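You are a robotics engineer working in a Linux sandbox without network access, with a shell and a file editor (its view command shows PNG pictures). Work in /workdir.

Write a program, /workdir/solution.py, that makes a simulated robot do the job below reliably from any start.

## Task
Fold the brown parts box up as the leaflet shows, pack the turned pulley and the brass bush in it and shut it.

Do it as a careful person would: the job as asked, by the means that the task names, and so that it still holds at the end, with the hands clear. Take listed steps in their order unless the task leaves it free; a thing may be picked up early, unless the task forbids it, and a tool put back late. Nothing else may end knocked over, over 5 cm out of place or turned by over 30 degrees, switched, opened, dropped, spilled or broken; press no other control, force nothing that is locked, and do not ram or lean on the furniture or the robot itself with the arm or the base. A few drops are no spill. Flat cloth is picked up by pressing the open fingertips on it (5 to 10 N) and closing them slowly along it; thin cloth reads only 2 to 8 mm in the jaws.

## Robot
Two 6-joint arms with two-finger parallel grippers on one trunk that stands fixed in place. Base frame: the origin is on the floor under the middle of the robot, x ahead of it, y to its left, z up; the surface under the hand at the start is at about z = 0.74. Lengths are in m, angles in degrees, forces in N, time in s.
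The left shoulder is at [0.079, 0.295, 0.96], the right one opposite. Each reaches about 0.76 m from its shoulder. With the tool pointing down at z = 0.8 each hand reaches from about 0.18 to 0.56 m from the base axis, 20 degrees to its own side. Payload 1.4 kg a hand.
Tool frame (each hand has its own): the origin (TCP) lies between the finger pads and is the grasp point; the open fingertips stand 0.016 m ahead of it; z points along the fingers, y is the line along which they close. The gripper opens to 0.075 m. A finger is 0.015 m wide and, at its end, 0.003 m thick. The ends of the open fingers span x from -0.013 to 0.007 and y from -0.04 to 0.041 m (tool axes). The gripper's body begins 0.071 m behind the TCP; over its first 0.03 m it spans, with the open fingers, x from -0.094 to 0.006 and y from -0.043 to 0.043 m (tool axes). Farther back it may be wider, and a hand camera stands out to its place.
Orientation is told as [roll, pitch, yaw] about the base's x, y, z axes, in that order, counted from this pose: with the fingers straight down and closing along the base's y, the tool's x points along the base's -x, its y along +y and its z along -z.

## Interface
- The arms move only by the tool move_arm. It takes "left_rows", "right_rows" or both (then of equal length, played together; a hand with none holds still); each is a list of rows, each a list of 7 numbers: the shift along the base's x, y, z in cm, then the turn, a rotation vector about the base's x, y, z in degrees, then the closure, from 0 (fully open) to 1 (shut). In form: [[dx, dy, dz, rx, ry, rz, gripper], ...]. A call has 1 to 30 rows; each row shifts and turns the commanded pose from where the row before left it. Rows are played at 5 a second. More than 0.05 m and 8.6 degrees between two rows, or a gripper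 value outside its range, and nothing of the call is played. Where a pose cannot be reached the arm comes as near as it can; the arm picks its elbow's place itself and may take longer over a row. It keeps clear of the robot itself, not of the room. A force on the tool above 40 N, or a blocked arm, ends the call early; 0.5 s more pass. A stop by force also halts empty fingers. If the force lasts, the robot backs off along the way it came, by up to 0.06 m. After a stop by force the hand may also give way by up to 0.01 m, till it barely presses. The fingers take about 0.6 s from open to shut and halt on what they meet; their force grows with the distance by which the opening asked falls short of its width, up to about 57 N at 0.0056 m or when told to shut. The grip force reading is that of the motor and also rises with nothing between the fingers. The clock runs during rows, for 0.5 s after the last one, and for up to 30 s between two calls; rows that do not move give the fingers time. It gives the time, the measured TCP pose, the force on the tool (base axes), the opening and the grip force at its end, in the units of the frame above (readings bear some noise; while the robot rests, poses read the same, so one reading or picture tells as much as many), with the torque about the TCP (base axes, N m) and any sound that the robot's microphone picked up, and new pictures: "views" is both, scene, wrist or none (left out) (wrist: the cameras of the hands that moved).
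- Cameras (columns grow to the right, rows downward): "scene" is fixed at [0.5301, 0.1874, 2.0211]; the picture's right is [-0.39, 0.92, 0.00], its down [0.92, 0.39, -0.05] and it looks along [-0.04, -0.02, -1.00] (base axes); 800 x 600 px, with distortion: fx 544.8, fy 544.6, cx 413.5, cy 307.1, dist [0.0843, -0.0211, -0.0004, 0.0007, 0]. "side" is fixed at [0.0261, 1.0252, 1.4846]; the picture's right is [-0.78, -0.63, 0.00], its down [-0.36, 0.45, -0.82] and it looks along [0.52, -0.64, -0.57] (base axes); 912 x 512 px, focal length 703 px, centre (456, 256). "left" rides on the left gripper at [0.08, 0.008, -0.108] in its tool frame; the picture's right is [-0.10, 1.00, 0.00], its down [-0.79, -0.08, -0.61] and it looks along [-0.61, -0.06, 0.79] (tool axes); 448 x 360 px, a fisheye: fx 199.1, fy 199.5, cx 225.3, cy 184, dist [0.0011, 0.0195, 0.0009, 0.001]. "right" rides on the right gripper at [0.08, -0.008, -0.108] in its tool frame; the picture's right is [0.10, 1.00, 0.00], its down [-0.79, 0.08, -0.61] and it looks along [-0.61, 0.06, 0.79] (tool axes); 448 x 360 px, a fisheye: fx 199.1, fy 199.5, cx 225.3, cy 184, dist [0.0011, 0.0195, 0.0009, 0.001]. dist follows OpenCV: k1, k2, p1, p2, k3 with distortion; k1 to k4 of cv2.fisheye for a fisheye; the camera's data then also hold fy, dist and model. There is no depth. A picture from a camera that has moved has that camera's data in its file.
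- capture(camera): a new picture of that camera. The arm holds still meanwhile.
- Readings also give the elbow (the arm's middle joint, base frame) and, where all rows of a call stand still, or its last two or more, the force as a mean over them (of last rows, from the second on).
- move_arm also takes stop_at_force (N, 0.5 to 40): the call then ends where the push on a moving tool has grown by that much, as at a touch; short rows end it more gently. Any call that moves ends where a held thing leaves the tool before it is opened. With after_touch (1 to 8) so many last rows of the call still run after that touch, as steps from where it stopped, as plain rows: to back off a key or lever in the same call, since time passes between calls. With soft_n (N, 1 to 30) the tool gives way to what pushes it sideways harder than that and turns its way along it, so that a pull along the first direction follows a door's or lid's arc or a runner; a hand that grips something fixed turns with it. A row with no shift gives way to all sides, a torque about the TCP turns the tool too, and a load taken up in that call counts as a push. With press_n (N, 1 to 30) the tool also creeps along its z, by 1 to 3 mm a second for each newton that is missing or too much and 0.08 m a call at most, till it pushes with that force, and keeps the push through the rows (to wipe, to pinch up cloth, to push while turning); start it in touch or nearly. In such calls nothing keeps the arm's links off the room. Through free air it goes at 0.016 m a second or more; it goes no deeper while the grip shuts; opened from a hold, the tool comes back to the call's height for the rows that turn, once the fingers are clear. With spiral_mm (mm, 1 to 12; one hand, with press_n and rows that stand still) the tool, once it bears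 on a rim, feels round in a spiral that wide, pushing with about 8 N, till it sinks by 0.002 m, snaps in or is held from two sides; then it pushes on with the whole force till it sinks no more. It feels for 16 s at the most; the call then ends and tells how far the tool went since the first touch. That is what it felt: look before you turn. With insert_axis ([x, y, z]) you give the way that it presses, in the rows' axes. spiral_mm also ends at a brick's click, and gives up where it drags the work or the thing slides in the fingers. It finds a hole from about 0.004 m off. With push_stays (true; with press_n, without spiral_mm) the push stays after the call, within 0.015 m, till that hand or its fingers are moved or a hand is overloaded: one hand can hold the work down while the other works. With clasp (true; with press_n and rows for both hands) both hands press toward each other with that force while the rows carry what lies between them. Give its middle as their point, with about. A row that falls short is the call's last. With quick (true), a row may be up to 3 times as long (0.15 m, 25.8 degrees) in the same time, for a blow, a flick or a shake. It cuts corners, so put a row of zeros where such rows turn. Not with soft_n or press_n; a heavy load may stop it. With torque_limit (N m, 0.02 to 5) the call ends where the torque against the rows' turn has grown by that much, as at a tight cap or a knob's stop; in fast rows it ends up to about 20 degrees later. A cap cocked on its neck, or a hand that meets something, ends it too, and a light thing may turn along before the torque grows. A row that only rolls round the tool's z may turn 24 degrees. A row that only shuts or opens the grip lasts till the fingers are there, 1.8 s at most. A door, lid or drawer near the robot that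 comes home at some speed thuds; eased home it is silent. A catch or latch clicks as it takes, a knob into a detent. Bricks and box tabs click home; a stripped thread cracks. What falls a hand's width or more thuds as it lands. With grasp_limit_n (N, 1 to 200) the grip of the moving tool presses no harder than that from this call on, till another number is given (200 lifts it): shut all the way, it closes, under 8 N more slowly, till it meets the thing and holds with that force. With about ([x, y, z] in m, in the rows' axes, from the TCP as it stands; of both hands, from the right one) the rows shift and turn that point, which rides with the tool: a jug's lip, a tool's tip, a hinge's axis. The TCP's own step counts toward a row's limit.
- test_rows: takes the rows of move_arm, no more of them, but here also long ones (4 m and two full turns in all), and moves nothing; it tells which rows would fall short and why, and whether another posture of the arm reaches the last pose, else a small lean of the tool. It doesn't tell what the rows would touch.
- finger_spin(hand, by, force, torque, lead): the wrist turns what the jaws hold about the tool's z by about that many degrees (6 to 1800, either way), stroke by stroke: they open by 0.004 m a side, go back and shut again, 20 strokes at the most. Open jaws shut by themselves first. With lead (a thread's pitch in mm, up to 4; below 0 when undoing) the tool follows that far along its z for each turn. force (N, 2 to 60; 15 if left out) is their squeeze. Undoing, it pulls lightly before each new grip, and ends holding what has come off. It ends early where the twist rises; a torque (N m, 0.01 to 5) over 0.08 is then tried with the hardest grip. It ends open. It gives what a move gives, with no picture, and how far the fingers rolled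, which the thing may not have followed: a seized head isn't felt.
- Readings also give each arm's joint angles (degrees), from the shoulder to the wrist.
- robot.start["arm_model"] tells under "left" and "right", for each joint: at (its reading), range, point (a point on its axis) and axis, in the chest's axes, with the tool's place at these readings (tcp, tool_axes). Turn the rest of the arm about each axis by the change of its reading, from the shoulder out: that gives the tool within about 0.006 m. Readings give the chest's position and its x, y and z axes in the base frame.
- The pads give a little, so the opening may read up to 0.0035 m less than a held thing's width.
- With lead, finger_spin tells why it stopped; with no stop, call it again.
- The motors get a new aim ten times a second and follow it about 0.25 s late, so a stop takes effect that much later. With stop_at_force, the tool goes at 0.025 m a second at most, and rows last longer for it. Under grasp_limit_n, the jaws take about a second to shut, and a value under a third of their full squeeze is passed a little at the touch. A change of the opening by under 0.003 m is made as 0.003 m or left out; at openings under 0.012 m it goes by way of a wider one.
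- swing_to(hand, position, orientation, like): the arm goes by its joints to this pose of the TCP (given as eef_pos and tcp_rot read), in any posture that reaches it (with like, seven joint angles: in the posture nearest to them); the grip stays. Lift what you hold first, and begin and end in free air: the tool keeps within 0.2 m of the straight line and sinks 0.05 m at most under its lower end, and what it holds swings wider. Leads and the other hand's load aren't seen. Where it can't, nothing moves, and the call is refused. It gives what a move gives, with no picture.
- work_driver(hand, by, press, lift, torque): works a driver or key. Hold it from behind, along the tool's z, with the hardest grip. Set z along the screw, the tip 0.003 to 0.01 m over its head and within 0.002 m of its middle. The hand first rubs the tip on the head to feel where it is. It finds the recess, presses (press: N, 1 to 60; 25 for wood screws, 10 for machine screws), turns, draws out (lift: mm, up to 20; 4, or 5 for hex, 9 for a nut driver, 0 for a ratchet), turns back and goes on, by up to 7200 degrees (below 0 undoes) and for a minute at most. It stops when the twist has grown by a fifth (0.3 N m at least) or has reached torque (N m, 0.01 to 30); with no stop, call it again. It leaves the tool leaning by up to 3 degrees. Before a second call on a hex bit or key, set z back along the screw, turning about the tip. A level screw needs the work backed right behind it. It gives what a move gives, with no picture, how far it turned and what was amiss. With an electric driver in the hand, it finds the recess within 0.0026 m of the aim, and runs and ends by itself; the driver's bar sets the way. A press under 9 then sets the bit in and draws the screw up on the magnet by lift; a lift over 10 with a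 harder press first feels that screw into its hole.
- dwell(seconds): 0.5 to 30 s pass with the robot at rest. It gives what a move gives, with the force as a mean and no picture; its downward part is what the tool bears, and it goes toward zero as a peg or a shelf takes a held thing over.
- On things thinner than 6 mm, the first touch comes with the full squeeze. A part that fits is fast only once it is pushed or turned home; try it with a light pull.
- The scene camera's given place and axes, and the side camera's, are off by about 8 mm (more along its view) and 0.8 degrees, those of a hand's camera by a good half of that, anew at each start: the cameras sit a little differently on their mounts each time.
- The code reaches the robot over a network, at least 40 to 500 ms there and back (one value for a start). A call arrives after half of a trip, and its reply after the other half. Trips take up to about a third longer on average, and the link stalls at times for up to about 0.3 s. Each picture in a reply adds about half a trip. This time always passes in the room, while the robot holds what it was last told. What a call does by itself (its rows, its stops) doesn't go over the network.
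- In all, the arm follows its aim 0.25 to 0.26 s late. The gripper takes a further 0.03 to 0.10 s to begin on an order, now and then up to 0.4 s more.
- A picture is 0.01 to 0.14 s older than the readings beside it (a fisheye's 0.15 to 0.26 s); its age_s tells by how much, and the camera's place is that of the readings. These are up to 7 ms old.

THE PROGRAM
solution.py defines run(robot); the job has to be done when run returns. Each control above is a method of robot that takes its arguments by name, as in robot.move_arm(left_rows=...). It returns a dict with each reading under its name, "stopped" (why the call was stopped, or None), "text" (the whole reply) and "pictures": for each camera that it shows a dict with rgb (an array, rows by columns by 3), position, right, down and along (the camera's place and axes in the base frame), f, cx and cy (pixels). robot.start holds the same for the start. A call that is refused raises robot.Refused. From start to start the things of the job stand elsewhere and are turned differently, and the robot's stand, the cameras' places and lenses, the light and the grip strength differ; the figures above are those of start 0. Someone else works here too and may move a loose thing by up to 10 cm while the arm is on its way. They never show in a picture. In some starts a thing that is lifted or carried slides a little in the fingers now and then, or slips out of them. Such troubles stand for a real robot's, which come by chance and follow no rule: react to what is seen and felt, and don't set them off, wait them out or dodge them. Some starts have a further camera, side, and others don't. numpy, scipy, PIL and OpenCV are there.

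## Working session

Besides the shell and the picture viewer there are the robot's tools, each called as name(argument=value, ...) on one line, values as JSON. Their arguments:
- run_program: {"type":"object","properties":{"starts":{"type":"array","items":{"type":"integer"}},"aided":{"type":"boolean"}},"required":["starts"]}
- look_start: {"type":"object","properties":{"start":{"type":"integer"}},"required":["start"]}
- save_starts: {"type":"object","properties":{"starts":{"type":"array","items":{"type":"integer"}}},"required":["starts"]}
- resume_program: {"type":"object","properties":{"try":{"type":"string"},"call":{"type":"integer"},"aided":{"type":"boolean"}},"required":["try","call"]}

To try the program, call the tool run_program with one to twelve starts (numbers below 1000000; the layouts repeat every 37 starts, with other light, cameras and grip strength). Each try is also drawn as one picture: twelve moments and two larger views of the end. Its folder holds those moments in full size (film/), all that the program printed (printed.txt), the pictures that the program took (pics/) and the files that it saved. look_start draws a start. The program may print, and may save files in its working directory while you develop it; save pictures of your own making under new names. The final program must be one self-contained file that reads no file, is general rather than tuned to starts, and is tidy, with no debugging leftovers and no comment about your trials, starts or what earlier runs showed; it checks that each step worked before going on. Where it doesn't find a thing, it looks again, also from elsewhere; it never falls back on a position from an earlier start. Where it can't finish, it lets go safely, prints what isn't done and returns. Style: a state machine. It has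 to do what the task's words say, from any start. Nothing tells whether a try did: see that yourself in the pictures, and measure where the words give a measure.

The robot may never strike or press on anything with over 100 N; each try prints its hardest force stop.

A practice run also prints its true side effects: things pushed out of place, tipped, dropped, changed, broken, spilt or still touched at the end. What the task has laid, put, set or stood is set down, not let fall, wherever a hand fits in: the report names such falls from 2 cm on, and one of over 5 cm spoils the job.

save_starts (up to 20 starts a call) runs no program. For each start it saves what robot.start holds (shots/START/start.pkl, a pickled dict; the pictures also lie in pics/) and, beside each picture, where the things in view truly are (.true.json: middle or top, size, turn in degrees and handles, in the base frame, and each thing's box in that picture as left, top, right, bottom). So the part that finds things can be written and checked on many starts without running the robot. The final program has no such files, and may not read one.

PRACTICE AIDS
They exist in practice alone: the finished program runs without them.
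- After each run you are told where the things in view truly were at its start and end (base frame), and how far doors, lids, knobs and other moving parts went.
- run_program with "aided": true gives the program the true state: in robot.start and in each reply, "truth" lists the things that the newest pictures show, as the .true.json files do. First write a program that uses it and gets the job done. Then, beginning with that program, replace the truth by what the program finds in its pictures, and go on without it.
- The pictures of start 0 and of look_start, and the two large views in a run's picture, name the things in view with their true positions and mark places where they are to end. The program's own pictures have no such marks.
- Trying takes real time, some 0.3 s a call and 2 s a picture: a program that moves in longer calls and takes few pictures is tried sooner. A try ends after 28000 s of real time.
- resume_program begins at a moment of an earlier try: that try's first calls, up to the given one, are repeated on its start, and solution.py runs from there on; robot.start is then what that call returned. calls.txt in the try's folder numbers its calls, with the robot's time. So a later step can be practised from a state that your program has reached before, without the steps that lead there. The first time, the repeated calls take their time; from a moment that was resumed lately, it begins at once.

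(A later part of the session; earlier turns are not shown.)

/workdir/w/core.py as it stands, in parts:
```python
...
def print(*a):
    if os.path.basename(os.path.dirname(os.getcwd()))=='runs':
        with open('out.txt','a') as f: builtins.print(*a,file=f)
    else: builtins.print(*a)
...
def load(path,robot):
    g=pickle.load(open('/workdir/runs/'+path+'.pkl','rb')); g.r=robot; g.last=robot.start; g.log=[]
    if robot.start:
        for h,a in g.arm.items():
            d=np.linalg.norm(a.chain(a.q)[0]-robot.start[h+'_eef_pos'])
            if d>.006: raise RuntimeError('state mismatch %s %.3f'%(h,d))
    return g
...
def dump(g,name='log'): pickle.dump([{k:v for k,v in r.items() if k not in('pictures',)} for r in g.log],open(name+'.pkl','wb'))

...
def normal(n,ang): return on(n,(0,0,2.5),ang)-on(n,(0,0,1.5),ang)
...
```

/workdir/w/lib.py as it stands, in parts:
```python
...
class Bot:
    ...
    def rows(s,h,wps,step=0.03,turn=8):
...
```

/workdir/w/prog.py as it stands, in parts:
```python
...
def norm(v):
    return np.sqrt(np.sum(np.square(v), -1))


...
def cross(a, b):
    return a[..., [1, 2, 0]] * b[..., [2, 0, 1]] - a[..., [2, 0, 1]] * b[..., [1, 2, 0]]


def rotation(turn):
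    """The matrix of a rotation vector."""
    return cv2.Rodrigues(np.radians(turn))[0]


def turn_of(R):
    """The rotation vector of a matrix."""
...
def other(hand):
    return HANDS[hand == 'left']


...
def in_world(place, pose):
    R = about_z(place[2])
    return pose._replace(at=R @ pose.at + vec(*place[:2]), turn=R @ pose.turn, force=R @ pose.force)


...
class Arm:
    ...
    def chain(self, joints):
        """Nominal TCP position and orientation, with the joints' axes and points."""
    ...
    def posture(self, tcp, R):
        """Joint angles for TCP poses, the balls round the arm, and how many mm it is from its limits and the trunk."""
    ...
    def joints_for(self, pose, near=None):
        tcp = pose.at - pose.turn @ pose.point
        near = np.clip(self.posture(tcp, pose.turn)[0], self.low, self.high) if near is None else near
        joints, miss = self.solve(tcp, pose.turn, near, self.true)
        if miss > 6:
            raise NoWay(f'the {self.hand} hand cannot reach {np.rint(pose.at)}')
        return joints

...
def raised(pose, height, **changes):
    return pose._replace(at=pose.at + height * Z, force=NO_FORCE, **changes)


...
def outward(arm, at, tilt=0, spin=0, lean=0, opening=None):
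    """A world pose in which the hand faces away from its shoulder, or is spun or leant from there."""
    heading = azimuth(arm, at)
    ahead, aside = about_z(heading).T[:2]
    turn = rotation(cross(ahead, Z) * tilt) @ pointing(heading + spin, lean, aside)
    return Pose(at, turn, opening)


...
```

```bash
cd /workdir && cat > w/cfg.py <<'E'
def script(job,dbg):
    import prog,pickle,numpy as np
    from prog import STATIONS,in_world,vec,rotation,outward,norm,RADII,turn_of,HANDS,other,Z,NoWay,raised
    rng=np.random.default_rng(1); A=job.arms; out=[]; robot=job.rig.robot.r
    moments=[(n,m) for n,s in STATIONS.items() for m in s.moments if len(m)==2]
    weights=np.array([3. if n=='ears' else 1 for n,m in moments]); weights/=weights.sum()
    def nominal(h,tcp,R):
        j,b,m=A[h].posture(tcp,R); return j,b,m
    while len(out)<1300:
        n,m=moments[rng.choice(len(moments),p=weights)]; place=STATIONS[n].usual+rng.normal(size=3)*(20,20,8); T={}
        mover=HANDS[rng.integers(2)]
        try:
            for h,p in m.items():
                p=in_world(place,p); a=A[h]
                if h==mover and rng.random()<.3: p=outward(a,p.at+rng.normal(size=3)*(50,50,0)+Z*rng.uniform(60,220),rng.uniform(0,30),rng.normal()*30)
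                elif rng.random()<.4: p=raised(p,rng.uniform(0,90))
                elif p.opening==0 and rng.random()<.7: p=p._replace(force=-rng.uniform(12,25)*Z)
                p=p._replace(at=p.at+rng.normal(size=3)*8,turn=rotation(rng.normal(size=3)*5)@p.turn)
                j=a.joints_for(p); tcp,R,axes,points=a.chain(j)
                T[h]=a.chain(j+(np.cross(axes,tcp+R@p.point-points)@p.force)/a.STIFFNESS)[:2]
        except NoWay: continue
        b,c=(A[h].posture(*T[h])[1] for h in (mover,other(mover)))
        G=norm(b[:,None]-c[None])-RADII[:,None]-RADII; i,k=np.unravel_index(G.argmin(),G.shape)
        if G.min()>130: continue
        d=c[k]-b[i]; d=d/norm(d)+rng.normal(size=3)*.25; d/=norm(d)
        first=T[mover][0]+d*(G.min()-110); step=6.5
        way=[first+d*step*s for s in range(26)]
        if min(A[mover].posture(p,T[mover][1])[2] for p in way[::5])<3 or A[other(mover)].posture(*T[other(mover)])[2]<3: continue
        grip={h:float(rng.choice([1,1,.6,.4])) for h in HANDS}; rows={}
        for h in HANDS:
            a=A[h]; end=(first,T[h][1]) if h==mover else T[h]; j=a.posture(*end)[0]
            P=[a.reading]+[a.chain(a.joints+(j-a.joints)*f)[:2] for f in (.3,.6,.8)]+[end]+[(p,end[1]) if h==mover else end for p in way[1:]]
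            rows[h+'_rows']=[[*map(float,(q[0]-p[0])/10),*map(float,turn_of(q[1]@p[1].T)),grip[h]] for p,q in zip(P,P[1:])]
        try: text=robot.test_rows(**rows)['text']
        except robot.Refused as e: text='REFUSED %s'%e
        out.append(dict(station=n,mover=mover,T=T,way=way,grip=grip,text=text))
        if len(out)%100==0: pickle.dump(out,open('coll2.pkl','wb'))
E
```

```text
(no output)
```

run_program(starts=[0], aided=true)

```text
start 0: the program ran to its end; ended at 148 s after 1300 calls; force stops 0; side effects: none; picture: runs/090_start0/film.png
truly, at the start (base frame, m): brown parts box middle [0.43, 0.181, 0.741], turned -91.0 degrees; turned pulley middle [0.38, -0.016, 0.748], turned 135.0 degrees; brown parts box inside top [0.432, 0.181, 0.743], turned -91.0 degrees; brass bush middle [0.573, -0.073, 0.749], turned -154.0 degrees; brown parts box front wall middle [0.34, 0.182, 0.741], turned to -0.0 degrees (shut 90.0, open 0.0); brown parts box wall top middle [0.307, 0.182, 0.741], turned to -0.0 degrees (shut 90.0, open 0.0); brown parts box inner wall middle [0.275, 0.183, 0.741], turned to -0.0 degrees (shut 90.0, open 0.0); brown parts box left front ear middle [0.344, 0.302, 0.741], turned to -0.0 degrees (shut 90.0, open 0.0); brown parts box left side middle [0.432, 0.301, 0.741], turned to -0.0 degrees (shut 90.0, open 0.0); brown parts box right front ear middle [0.341, 0.061, 0.741], turned to -0.0 degrees (shut 90.0, open 0.0); brown parts box right side middle [0.429, 0.06, 0.741], turned to -0.0 degrees (shut 90.0, open 0.0); brown parts box back wall middle [0.521, 0.179, 0.741], turned to -0.0 degrees (shut 90.0, open 0.0); brown parts box left back ear middle [0.52, 0.3, 0.741], turned to 0.0 degrees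 (shut 90.0, open 0.0); brown parts box right back ear middle [0.516, 0.059, 0.741], turned to 0.0 degrees (shut 90.0, open 0.0); brown parts box lid middle [0.607, 0.178, 0.741], turned to -0.0 degrees (shut 90.0, open 0.0); brown parts box left lid wing middle [0.611, 0.286, 0.741], turned to 0.0 degrees (shut 90.0, open 0.0)
truly, at the end (base frame, m): brown parts box middle [0.43, 0.181, 0.741], turned -91.0 degrees; turned pulley middle [0.38, -0.016, 0.748], turned 135.0 degrees; brown parts box inside top [0.432, 0.181, 0.743], turned -91.0 degrees; brass bush middle [0.573, -0.073, 0.749], turned -154.0 degrees; brown parts box front wall middle [0.34, 0.182, 0.741], turned to -0.0 degrees (shut 90.0, open 0.0); brown parts box wall top middle [0.307, 0.182, 0.741], turned to -0.0 degrees (shut 90.0, open 0.0); brown parts box inner wall middle [0.275, 0.183, 0.741], turned to -0.0 degrees (shut 90.0, open 0.0); brown parts box left front ear middle [0.344, 0.302, 0.741], turned to -0.0 degrees (shut 90.0, open 0.0); brown parts box left side middle [0.432, 0.301, 0.741], turned to -0.0 degrees (shut 90.0, open 0.0); brown parts box right front ear middle [0.341, 0.061, 0.741], turned to -0.0 degrees (shut 90.0, open 0.0); brown parts box right side middle [0.429, 0.06, 0.741], turned to -0.0 degrees (shut 90.0, open 0.0); brown parts box back wall middle [0.521, 0.179, 0.741], turned to -0.0 degrees (shut 90.0, open 0.0); brown parts box left back ear middle [0.52, 0.3, 0.741], turned to 0.0 degrees (shut 90.0, open 0.0); brown parts box right back ear middle [0.516, 0.059, 0.741], turned to 0.0 degrees (shut 90.0, open 0.0); brown parts box lid middle [0.607, 0.178, 0.741], turned to -0.0 degrees (shut 90.0, open 0.0); brown parts box left lid wing middle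 [0.611, 0.286, 0.741], turned to 0.0 degrees (shut 90.0, open 0.0)
truly, parts that move: brown parts box front wall turns from 90 (shut) to 0 (open) degrees: -0 at the start, -0 to -0 on the way, -0 at the end; brown parts box wall top turns from 90 (shut) to 0 (open) degrees: -0 at the start, -0 to -0 on the way, -0 at the end; brown parts box inner wall turns from 90 (shut) to 0 (open) degrees: -0 at the start, -0 to -0 on the way, -0 at the end; brown parts box left front ear turns from 90 (shut) to 0 (open) degrees: -0 at the start, -0 to -0 on the way, -0 at the end; brown parts box left side turns from 90 (shut) to 0 (open) degrees: -0 at the start, -0 to -0 on the way, -0 at the end; brown parts box right front ear turns from 90 (shut) to 0 (open) degrees: -0 at the start, -0 to -0 on the way, -0 at the end; brown parts box right side turns from 90 (shut) to 0 (open) degrees: -0 at the start, -0 to -0 on the way, -0 at the end; brown parts box back wall turns from 90 (shut) to 0 (open) degrees: -0 at the start, -0 to -0 on the way, -0 at the end
```

```bash
cd /workdir && cat runs/090*/out.txt; python3 - <<'E'
import pickle,glob,re,collections
L=pickle.load(open(glob.glob('runs/090*/coll2.pkl')[0],'rb')); print(len(L))
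for o in L[:4]: print(o['station'],o['mover'],o['text'][:500],'\n')
E
```

```text
   0    0.0 END setbacks {} real 230 s cpu 29 s
1300
wings left left hand would fall short: row 25, 26, 27, 28, 29 (row 25: the arm would meet the other arm; short by 0.006 m and 0.0 degrees; another posture of the arm reaches the last pose) 

ears left left hand would fall short: row 16, 17, 18, 19, 20, 21, 22, 23, 24, 25, 26, 27, 28, 29 (row 16: the arm would meet the other arm; short by 0.006 m and 0.0 degrees; another posture of the arm reaches the last pose) 

ears left left hand would fall short: row 26, 27, 28, 29 (row 26: the arm would meet the other arm; short by 0.004 m and 0.0 degrees; another posture of the arm reaches the last pose) 

ears left every row is in reach 
```

```bash
cd /workdir && wc -l src/*.py && cat src/b_arm.py
```

```text
  210 src/a_base.py
  209 src/b_arm.py
  208 src/c_view.py
  180 src/d_track.py
  159 src/e_rig.py
  169 src/f_poses.py
  174 src/g_plan.py
  304 src/h_hands.py
  354 src/j_job.py
 1967 total
# ---------------------------------------------------------------- the arms

DOWN = np.diag([-1., 1, -1])
FULL_OPENING = 75.2
TIP = vec(-2, 0, 16)
NO_FORCE = np.zeros(3)

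# A waypoint: the tool's `point` goes to `at` in steps of `step` and exerts `force` there.
Pose = namedtuple('Pose', 'at turn opening force step point', defaults=(None, NO_FORCE, 30, TIP))
Step = namedtuple('Step', 'joints opening force point')

# Balls (x, y, z, radius) round the hand's outermost parts in the tool frame, then the radii of wrist and forearm.
HAND_BALLS = np.array([
    (-2, 0, 8, 6), (-37, 10, -43, 5), (-37, -10, -43, 5), (6, 66, -72, 6), (6, -66, -72, 6), (-87, 56, -66, 10),
    (-87, -56, -66, 10), (-48, 43, -90, 7), (-48, -43, -90, 7), (-45, 0, -155, 32), (93, 0, -126, 9),
    (37, 0, -123, 6), (-45, 0, -175, 34), (-97, 0, -112, 6)], float)
RADII = np.r_[HAND_BALLS[:, 3], 35, 50, 25, 25, 25]
TRUNK_FRONT, TRUNK_TOP = 158, 149


def pointing(heading, lean=0, toward=X, tilt=0):
    """Fingers down, the camera behind them as seen along `heading`; then they are swung by `lean` toward a
    direction and by `tilt` toward the heading."""
    ahead = vec(cos(heading), sin(heading))
    return rotation(cross(ahead, Z) * tilt) @ rotation(cross(toward, Z) * lean) @ about_z(heading) @ DOWN


def pad_point(turn, toward, opening):
    """The lowest corner of the pad of the finger that lies in that direction, in the tool frame."""
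    return TIP + vec(5 * np.clip(-turn[2, 0] / .1, 0, 1), np.sign(turn[:, 1] @ toward) * opening / 2)


def in_world(place, pose):
    R = about_z(place[2])
    return pose._replace(at=R @ pose.at + vec(*place[:2]), turn=R @ pose.turn, force=R @ pose.force)


def stated_camera(picture):
    axes = nearest_rotation([picture[axis] for axis in ('right', 'down', 'along')]).T
    return np.array(picture['position']) * 1e3 - TABLE_TOP, axes


class Arm:
    """One arm: its kinematics with calibrated errors, and what it was last told."""

    # Joint offsets 6, sag 3, backlash 6, camera turn 3 and shift 3, mount tilt 2 and shift 3, link lengths 2.
    ERROR_SPREAD = np.r_[1, 1, 1, 2, 2, 2, .1, .15, .6, [.1] * 6, [.45] * 3, 2, 2, 4, .6, .6, 2, 2, 2, 1.5, 1.5]
    USUAL_ERRORS = np.r_[[0] * 6, .03, 0, .4, -.15, -.05, -.03, -.06, -.1, -.08, [0] * 13]
    STIFFNESS = np.radians([80e3, 80e3, 80e3, 10e3, 10e3, 10e3])
    FRICTION_LAG = np.array([.35, 1.2, .8, .75, .75, .62])
    DROOP = np.array([.1, .15, .1, 0, 0, .1])
    JOINTS = [0, 1, 3, 4, 5, 6]
    SHOULDER, UPPER_ARM, FOREARM, WRIST, WRIST_IN_TOOL = 20, 264, 252, 74, vec(-44, 0, -167)

    def __init__(self, hand, start):
        model = start['arm_model'][hand]
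        chest = np.array(start['chest position']) * 1e3 - TABLE_TOP
        self.hand = hand
        self.zero = np.array(model['at'])[self.JOINTS]
        self.low, self.high = np.array(model['range'])[self.JOINTS].T
        self.points = np.array(model['point'])[self.JOINTS] * 1e3 + chest
        self.axes = np.array(model['axis'])[self.JOINTS]
        self.axes /= norm(self.axes)[:, None]
        self.tcp = np.array(model['tcp']) * 1e3 + chest, nearest_rotation(np.transpose(model['tool_axes']))
        self.root = vec(*self.points[0, :2], self.points[1, 2])
        self.zero_angles = self.unfold(*self.tcp)[0]
        self.signs = np.sign([self.unfold(*self.chain(self.zero + nudge)[:2])[0] @ nudge - self.zero_angles @ nudge
                              for nudge in np.eye(6)])
        self.errors = self.USUAL_ERRORS.copy()
        self.joints, self.backlash = self.zero.copy(), np.zeros(6)
        self.read(start)
        self.aim = Step(self.joints, FULL_OPENING, NO_FORCE, TIP)
        self.forget_command()
        (eye, axes), (position, R) = stated_camera(start['pictures'][hand]), self.reading
        self.mount = R.T @ (eye - position), R.T @ axes

    def chain(self, joints):
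        """Nominal TCP position and orientation, with the joints' axes and points."""
        R, shift, axes, points = np.eye(3), np.zeros(3), np.empty((6, 3)), np.empty((6, 3))
        for i in range(6):
            axes[i], points[i] = R @ self.axes[i], R @ self.points[i] + shift
            R = R @ rotation(self.axes[i] * (joints[i] - self.zero[i]))
            shift = points[i] - R @ self.points[i]
        return R @ self.tcp[0] + shift, R @ self.tcp[1], axes, points

    def true(self, joints, backlash=0, errors=None):
        """The same with the calibrated errors."""
        errors = self.errors if errors is None else errors
        _, R, axes, points = self.chain(joints)
        centres = np.array([points[1:3].mean(0), points[2:4].mean(0), points[4], points[5] + 20 * R[:, 2]])
        weights = np.array([11.8, 9.8, 4.4, 10.8])
        bend = errors[:6] + errors[9:15] * backlash
        for i in 1, 2, 3:
            bend[i] += errors[5 + i] * axes[i] @ cross(Z, weights[i - 1:] @ (centres[i - 1:] - points[i])) / 1e3
        tcp, R, axes, points = self.chain(joints + bend)
        tcp = tcp + errors[26:] / (self.UPPER_ARM, self.FOREARM) @ np.diff(points[1:4], axis=0)
        tilt = rotation(vec(*errors[21:23]))
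        return tilt @ (tcp - points[0]) + points[0] + errors[23:26], tilt @ R, axes, points

    def camera(self, joints, backlash, errors=None):
        errors = self.errors if errors is None else errors
        tcp, R = self.true(joints, backlash, errors)[:2]
        return tcp + R @ (self.mount[0] + errors[18:21]), R @ self.mount[1] @ rotation(errors[15:18])

    def solve(self, tcp, R, joints, model, rounds=40):
        """Joint angles near the given ones for a TCP pose, and by how much they miss it."""
        for _ in range(rounds):
            now, R_now, axes, points = model(joints)
            miss = np.r_[tcp - now, 200 * np.radians(turn_of(R @ R_now.T))]
            if norm(miss) < .03:
                break
            J = np.hstack([cross(axes, now - points), 200 * axes]).T
            change = np.degrees(J.T @ np.linalg.solve(J @ J.T + 20 * np.eye(6), miss))
            joints = np.clip(joints + change * min(1, 23 / abs(change).max()), self.low + 1.2, self.high - 1.2)
        return joints, norm(miss)

    def unfold(self, tcp, R):
        """Closed-form posture for TCP poses (..., 3): its angles, the balls round the arm and the reach to spare."""
        along = R[..., 2]
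        wrist = tcp + R @ self.WRIST_IN_TOOL
        azimuth = atan2(wrist[..., 1] - self.root[1], wrist[..., 0] - self.root[0])
        outward, sideways = about_z(azimuth)[..., 0], about_z(azimuth)[..., 1]
        pitch = atan2(dot(along, outward), -along[..., 2])
        forward = outward * cos(pitch)[..., None] + Z * sin(pitch)[..., None]
        link = cross(forward, -sideways)
        knuckle, shoulder = wrist - self.WRIST * link, self.root + self.SHOULDER * outward
        line = knuckle - shoulder
        a, b, c = self.UPPER_ARM, self.FOREARM, np.clip(norm(line), 30, self.UPPER_ARM + self.FOREARM - .1)
        slope = atan2(line[..., 2], dot(line, outward))
        upper = slope + np.degrees(np.arccos((a * a + c * c - b * b) / (2 * a * c)))
        lower = slope - np.degrees(np.arccos((b * b + c * c - a * a) / (2 * b * c)))
        angles = np.stack([azimuth, upper, upper - lower, lower - pitch,
                           atan2(dot(along, sideways), dot(along, link)),
                           atan2(dot(R[..., 1], forward), -dot(R[..., 0], forward))], -1)
        forearm = b * (outward * cos(lower)[..., None] + Z * sin(lower)[..., None])
        arm = [knuckle + 70 * link + 68 * forward, knuckle + 8 * link + 4 * forward,
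               *(knuckle - part * forearm for part in (.15, .3, .5))]
        hand = tcp[..., None, :] + HAND_BALLS[:, :3] @ R.swapaxes(-1, -2)
        return angles, np.concatenate([hand, np.stack(arm, -2)], -2), a + b - norm(line)

    def posture(self, tcp, R):
        """Joint angles for TCP poses, the balls round the arm, and how many mm it is from its limits and the trunk."""
        angles, balls, spare = self.unfold(tcp, R)
        joints = self.zero + self.signs * (angles - self.zero_angles) - self.errors[:6]
        slack = np.minimum(joints - self.low, self.high - joints).min(-1)
        trunk = np.hypot(np.maximum(balls[..., 0] - TRUNK_FRONT, 0), np.maximum(balls[..., 2] - TRUNK_TOP, 0))
        trunk += np.minimum(np.maximum(balls[..., 0] - TRUNK_FRONT, balls[..., 2] - TRUNK_TOP), 0)
        return joints, balls, np.minimum(np.minimum(spare, 3 * (slack - 2)), (trunk - RADII).min(-1) - 6)

    def joints_for(self, pose, near=None):
        tcp = pose.at - pose.turn @ pose.point
        near = np.clip(self.posture(tcp, pose.turn)[0], self.low, self.high) if near is None else near
        joints, miss = self.solve(tcp, pose.turn, near, self.true)
        if miss > 6:
            raise NoWay(f'the {self.hand} hand cannot reach {np.rint(pose.at)}')
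        return joints

    def read(self, reply):
        roll, pitch, yaw = reply[self.hand + '_tcp_rot']
        self.reading = (np.array(reply[self.hand + '_eef_pos']) * 1e3 - TABLE_TOP,
                        rotation(Z * yaw) @ rotation(Y * pitch) @ rotation(X * roll) @ DOWN)
        joints = np.array(reply[self.hand + '_joint angles'])[self.JOINTS]
        finer = self.solve(*self.reading, joints, self.chain, 5)[0]
        joints = finer if abs(finer - joints).max() < 1.2 else joints
        self.backlash = np.clip(self.backlash + (joints - self.joints) / .25, -1, 1)
        self.joints, self.opening = joints, reply[self.hand + '_opening'] * 1e3

    def forget_command(self):
        """The robot counts the next rows from where the arm is."""
        self.command, self.heading_on = self.reading, np.zeros(6)

    def measured(self, point=TIP):
        tcp, R = self.true(self.joints, self.backlash)[:2]
        return Pose(tcp + R @ point, R, self.opening, point=point)

    def aimed(self, point=TIP):
        tcp, R = self.true(self.aim.joints)[:2]
        return Pose(tcp + R @ point, R, self.aim.opening, point=point)

    def steps(self, poses, last=None):
        """Straight moves through world poses, cut into steps of one row each."""
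        last, steps = last or self.aim, []
        for pose in poses:
            tcp, R = self.true(last.joints)[:2]
            at, turn, force, opening = tcp + R @ pose.point, turn_of(pose.turn @ R.T), last.force, pose.opening
            count = np.ceil(max(norm(pose.at - at) / pose.step, norm(turn) / 7.5, norm(pose.force - force) / 4, 1) - .01)
            for part in np.arange(1, count + 1) / count:
                between = pose._replace(at=at + (pose.at - at) * part, turn=rotation(turn * part) @ R)
                last = Step(self.joints_for(between, last.joints), last.opening if opening is None else opening,
                            force + (pose.force - force) * part, pose.point)
                steps.append(last)
        return steps

    def row(self, step):
        """The shift (cm) and turn for a step; the command leads it by what friction and the force take."""
        self.heading_on = np.clip(self.heading_on + (step.joints - self.aim.joints) / .1, -1, 1)
        self.aim = step
        tcp, R, axes, points = self.chain(step.joints)
        torque = cross(axes, tcp + R @ step.point - points) @ step.force
        lead = self.heading_on * self.FRICTION_LAG - self.DROOP + torque / self.STIFFNESS
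        before, self.command = self.command, self.chain(step.joints + lead)[:2]
        return np.r_[(self.command[0] - before[0]) / 10, turn_of(self.command[1] @ before[1].T)]


def gap_between(balls, other_balls):
    """The least distance between two arms."""
    return (norm(balls[..., :, None, :] - other_balls[..., None, :, :]) - RADII[:, None] - RADII).min((-1, -2))
```

```bash
cd /workdir && cat src/e_rig.py && cat w/cfg.py
```

```text
# ---------------------------------------------------------------- moving

def raised(pose, height, **changes):
    return pose._replace(at=pose.at + height * Z, force=NO_FORCE, **changes)


def shifted(pose, *shift):
    return pose._replace(at=pose.at + shift)


def azimuth(arm, at):
    return atan2(at[..., 1] - arm.root[1], at[..., 0] - arm.root[0])


def outward(arm, at, tilt=0, spin=0, lean=0, opening=None):
    """A world pose in which the hand faces away from its shoulder, or is spun or leant from there."""
    heading = azimuth(arm, at)
    ahead, aside = about_z(heading).T[:2]
    turn = rotation(cross(ahead, Z) * tilt) @ pointing(heading + spin, lean, aside)
    return Pose(at, turn, opening)


class Rig:
    """Plays the moves of both arms and finds free ways for them."""

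    def __init__(self, robot, room):
        self.robot, self.room = robot, room
        self.arms = {hand: Arm(hand, robot.start) for hand in HANDS}
        self.carrying, self.heard, self.slack = False, '', set()
        self.clutter = np.empty((0, 3))

    def take(self, reply):
        for arm in self.arms.values():
            arm.read(reply)
        self.heard += ''.join(line for line in reply['text'].splitlines() if line.startswith('heard'))
        if reply.get('stopped'):
            self.slack = set(HANDS)
            for arm in self.arms.values():
                arm.forget_command()
        return reply

    def play(self, hand, steps, rest=0, resumes=4, **options):
        """Sends steps as rows. A hand whose command a stop has reset takes up its last aim again."""
        arm, steps = self.arms[hand], steps + steps[-1:] * rest
        hands, self.slack = self.slack | {hand}, set()
        rows, origins = {name: [] for name in hands}, []
        for number, step in enumerate(steps):
            moves = {name: self.arms[name].row(step if name == hand else self.arms[name].aim) for name in hands}
            parts = int(max(max(norm(move[:3]) / 4.9, norm(move[3:]) / 8.5) for move in moves.values())) + 1
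            origins += [number] * parts
            for name, move in moves.items():
                grip = float(np.clip(1 - self.arms[name].aim.opening / FULL_OPENING, 0, 1))
                rows[name] += [[*map(float, move / parts), grip]] * parts
        for first in range(0, len(origins), 30):
            chunk = {name + '_rows': rows[name][first:first + 30] for name in hands}
            reply = self.take(self.robot.move_arm(**chunk, views='none', **options))
            if reply['stopped']:
                nearest = min(origins[first:first + 30], key=lambda number: norm(steps[number].joints - arm.joints))
                arm.aim = steps[nearest]
                if 'held thing' in reply['stopped'] and self.carrying:
                    raise Dropped('the part slipped out of the fingers')
                if 'held thing' not in reply['stopped'] or not resumes:
                    raise Setback(reply['stopped'])
                return self.play(hand, steps[nearest:], 0, resumes - 1, **options)
            if 'out of reach' in reply['text']:
                self.resync(hand)
                raise Setback(f'the {hand} arm fell short')

    def resync(self, hand):
        """Makes the robot's command and this program's record of it agree again."""
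        arm = self.arms[hand]
        position, R = arm.reading[0] + TABLE_TOP, arm.reading[1] @ DOWN
        angles = atan2(R[2, 1], R[2, 2]), atan2(-R[2, 0], np.hypot(*R[:2, 0])), atan2(R[1, 0], R[0, 0])
        arm.forget_command()
        arm.aim = arm.aim._replace(joints=arm.joints, force=NO_FORCE)
        self.take(self.robot.swing_to(hand=hand, position=(position / 1e3).tolist(), orientation=list(map(float, angles))))

    def move(self, hand, poses, rest=0, **options):
        self.play(hand, self.arms[hand].steps(poses), rest, **options)

    def wait(self, seconds):
        self.take(self.robot.dwell(seconds=seconds))

    def picture(self, camera):
        return self.robot.capture(camera=camera)['pictures'][camera]

    def margin(self, hand, tcp, R):
        """How many mm TCP poses are from the arm's limits, the trunk and the leaflet; and the balls round the arm."""
        _, balls, margin = self.arms[hand].posture(tcp, R)
        return np.minimum(margin, self.room.gap(balls) - 10), balls

    def margin_of(self, hand, pose):
        return self.margin(hand, pose.at - pose.turn @ pose.point, pose.turn)[0]

    def partner_balls(self, hand):
        partner = self.arms[other(hand)]
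        return partner.unfold(*partner.true(partner.aim.joints)[:2])[1]

    def apart(self, hand, pose):
        balls = self.margin(hand, pose.at - pose.turn @ pose.point, pose.turn)[1]
        return gap_between(balls, self.partner_balls(hand))

    def clearance(self, hand, way):
        """The least distance to the other arm, the room and the clutter at each of these joint angles."""
        tcp, R = map(np.array, zip(*(self.arms[hand].true(joints)[:2] for joints in way)))
        margin, balls = self.margin(hand, tcp, R)
        apart = gap_between(balls, self.partner_balls(hand))
        tips = np.stack([tcp + R @ (TIP + (0, y, 0)) for y in (-38, 0, 38)], 1)
        lowest = np.concatenate([tips, balls[:, 1:9], balls[:, 10:12]], 1)
        floor = lowest[..., 2].min(1) - 10
        if len(self.clutter):
            floor = np.minimum(floor, norm(lowest[:, :, None] - self.clutter).min((1, 2)) - 15)
        return np.minimum(np.minimum(margin + 10, apart), floor)

    def fly(self, hand, pose, rest=0):
        """Goes to a world pose in free air: up, across by the joints, and down."""
        arm = self.arms[hand]
        start, end = arm.aim.joints, arm.joints_for(pose)
        enough = min(25, *self.clearance(hand, [start, end]) - 4)
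        best = -np.inf, None
        for vias in self.detours(arm, arm.aimed(pose.point), pose, start, end):
            stops = [start, *vias, end]
            way = [a + (b - a) * part for a, b in zip(stops, stops[1:]) if abs(b - a).max() > .01
                   for part in np.linspace(0, 1, int(abs(b - a).max() / 6) + 2)[1:]] or [end]
            best = max(best, (self.clearance(hand, way).min(), way), key=lambda entry: entry[0])
            if best[0] >= enough:
                break
        if best[0] < min(enough, 5):
            raise NoWay(f'the {hand} hand finds no free way')
        openings = [arm.aim.opening] * (len(best[1]) // 3) + [arm.aim.opening if pose.opening is None else pose.opening]
        self.play(hand, [Step(joints, openings[min(k, len(openings) - 1)], NO_FORCE, pose.point)
                         for k, joints in enumerate(best[1])], rest)

    def detours(self, arm, here, there, start, end):
        """Lists of joint angles to pass on the way, the shortest first."""
        def joints(pose, near=None):
            return [arm.joints_for(pose, near)] if arm.posture(pose.at - pose.turn @ pose.point, pose.turn)[2] > 0 else []

        yield []
        spin = np.eye(6)[5] * (end[5] - start[5])
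        for height in 110, 170, 240, 310:
            up, down = (joints(raised(pose, max(0, height - pose.at[2])), near) or [near]
                        for pose, near in ((here, start), (there, end)))
            yield from (up + down, up + [up[0] + spin] + down, up + [down[0] - spin] + down)
            for x, share in product((270, 340), (.5, 1, 0)):
                at = vec(x, here.at[1] + share * (there.at[1] - here.at[1]), height + 30)
                yield up + joints(outward(arm, at, 10)) + down

    def park(self, hand):
        """Takes a hand to its own side, as far from the work as the leaflet allows."""
        def merit(pose):
            away = norm((self.clutter - pose.at)[:, :2]).min(initial=200)
            return min(self.margin_of(hand, pose), 40) + .15 * away - .05 * pose.at[2] - .02 * abs(pose.at[1])

        side = 1 if hand == 'left' else -1
        self.fly(hand, max((outward(self.arms[hand], vec(x, side * y, z), opening=0) for z in (170, 290)
                            for x, y in ((290, 300), (250, 350), (240, 420), (200, 490))), key=merit))


def script(job,dbg):
    import prog,pickle,numpy as np
    from prog import STATIONS,in_world,vec,rotation,outward,norm,RADII,turn_of,HANDS,other,Z,NoWay,raised
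    rng=np.random.default_rng(1); A=job.arms; out=[]; robot=job.rig.robot.r
    moments=[(n,m) for n,s in STATIONS.items() for m in s.moments if len(m)==2]
    weights=np.array([3. if n=='ears' else 1 for n,m in moments]); weights/=weights.sum()
    def nominal(h,tcp,R):
        j,b,m=A[h].posture(tcp,R); return j,b,m
    while len(out)<1300:
        n,m=moments[rng.choice(len(moments),p=weights)]; place=STATIONS[n].usual+rng.normal(size=3)*(20,20,8); T={}
        mover=HANDS[rng.integers(2)]
        try:
            for h,p in m.items():
                p=in_world(place,p); a=A[h]
                if h==mover and rng.random()<.3: p=outward(a,p.at+rng.normal(size=3)*(50,50,0)+Z*rng.uniform(60,220),rng.uniform(0,30),rng.normal()*30)
                elif rng.random()<.4: p=raised(p,rng.uniform(0,90))
                elif p.opening==0 and rng.random()<.7: p=p._replace(force=-rng.uniform(12,25)*Z)
                p=p._replace(at=p.at+rng.normal(size=3)*8,turn=rotation(rng.normal(size=3)*5)@p.turn)
                j=a.joints_for(p); tcp,R,axes,points=a.chain(j)
                T[h]=a.chain(j+(np.cross(axes,tcp+R@p.point-points)@p.force)/a.STIFFNESS)[:2]
        except NoWay: continue
        b,c=(A[h].posture(*T[h])[1] for h in (mover,other(mover)))
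        G=norm(b[:,None]-c[None])-RADII[:,None]-RADII; i,k=np.unravel_index(G.argmin(),G.shape)
        if G.min()>130: continue
        d=c[k]-b[i]; d=d/norm(d)+rng.normal(size=3)*.25; d/=norm(d)
        first=T[mover][0]+d*(G.min()-110); step=6.5
        way=[first+d*step*s for s in range(26)]
        if min(A[mover].posture(p,T[mover][1])[2] for p in way[::5])<3 or A[other(mover)].posture(*T[other(mover)])[2]<3: continue
        grip={h:float(rng.choice([1,1,.6,.4])) for h in HANDS}; rows={}
        for h in HANDS:
            a=A[h]; end=(first,T[h][1]) if h==mover else T[h]; j=a.posture(*end)[0]
            P=[a.reading]+[a.chain(a.joints+(j-a.joints)*f)[:2] for f in (.3,.6,.8)]+[end]+[(p,end[1]) if h==mover else end for p in way[1:]]
            rows[h+'_rows']=[[*map(float,(q[0]-p[0])/10),*map(float,turn_of(q[1]@p[1].T)),grip[h]] for p,q in zip(P,P[1:])]
        try: text=robot.test_rows(**rows)['text']
        except robot.Refused as e: text='REFUSED %s'%e
        out.append(dict(station=n,mover=mover,T=T,way=way,grip=grip,text=text))
        if len(out)%100==0: pickle.dump(out,open('coll2.pkl','wb'))
```

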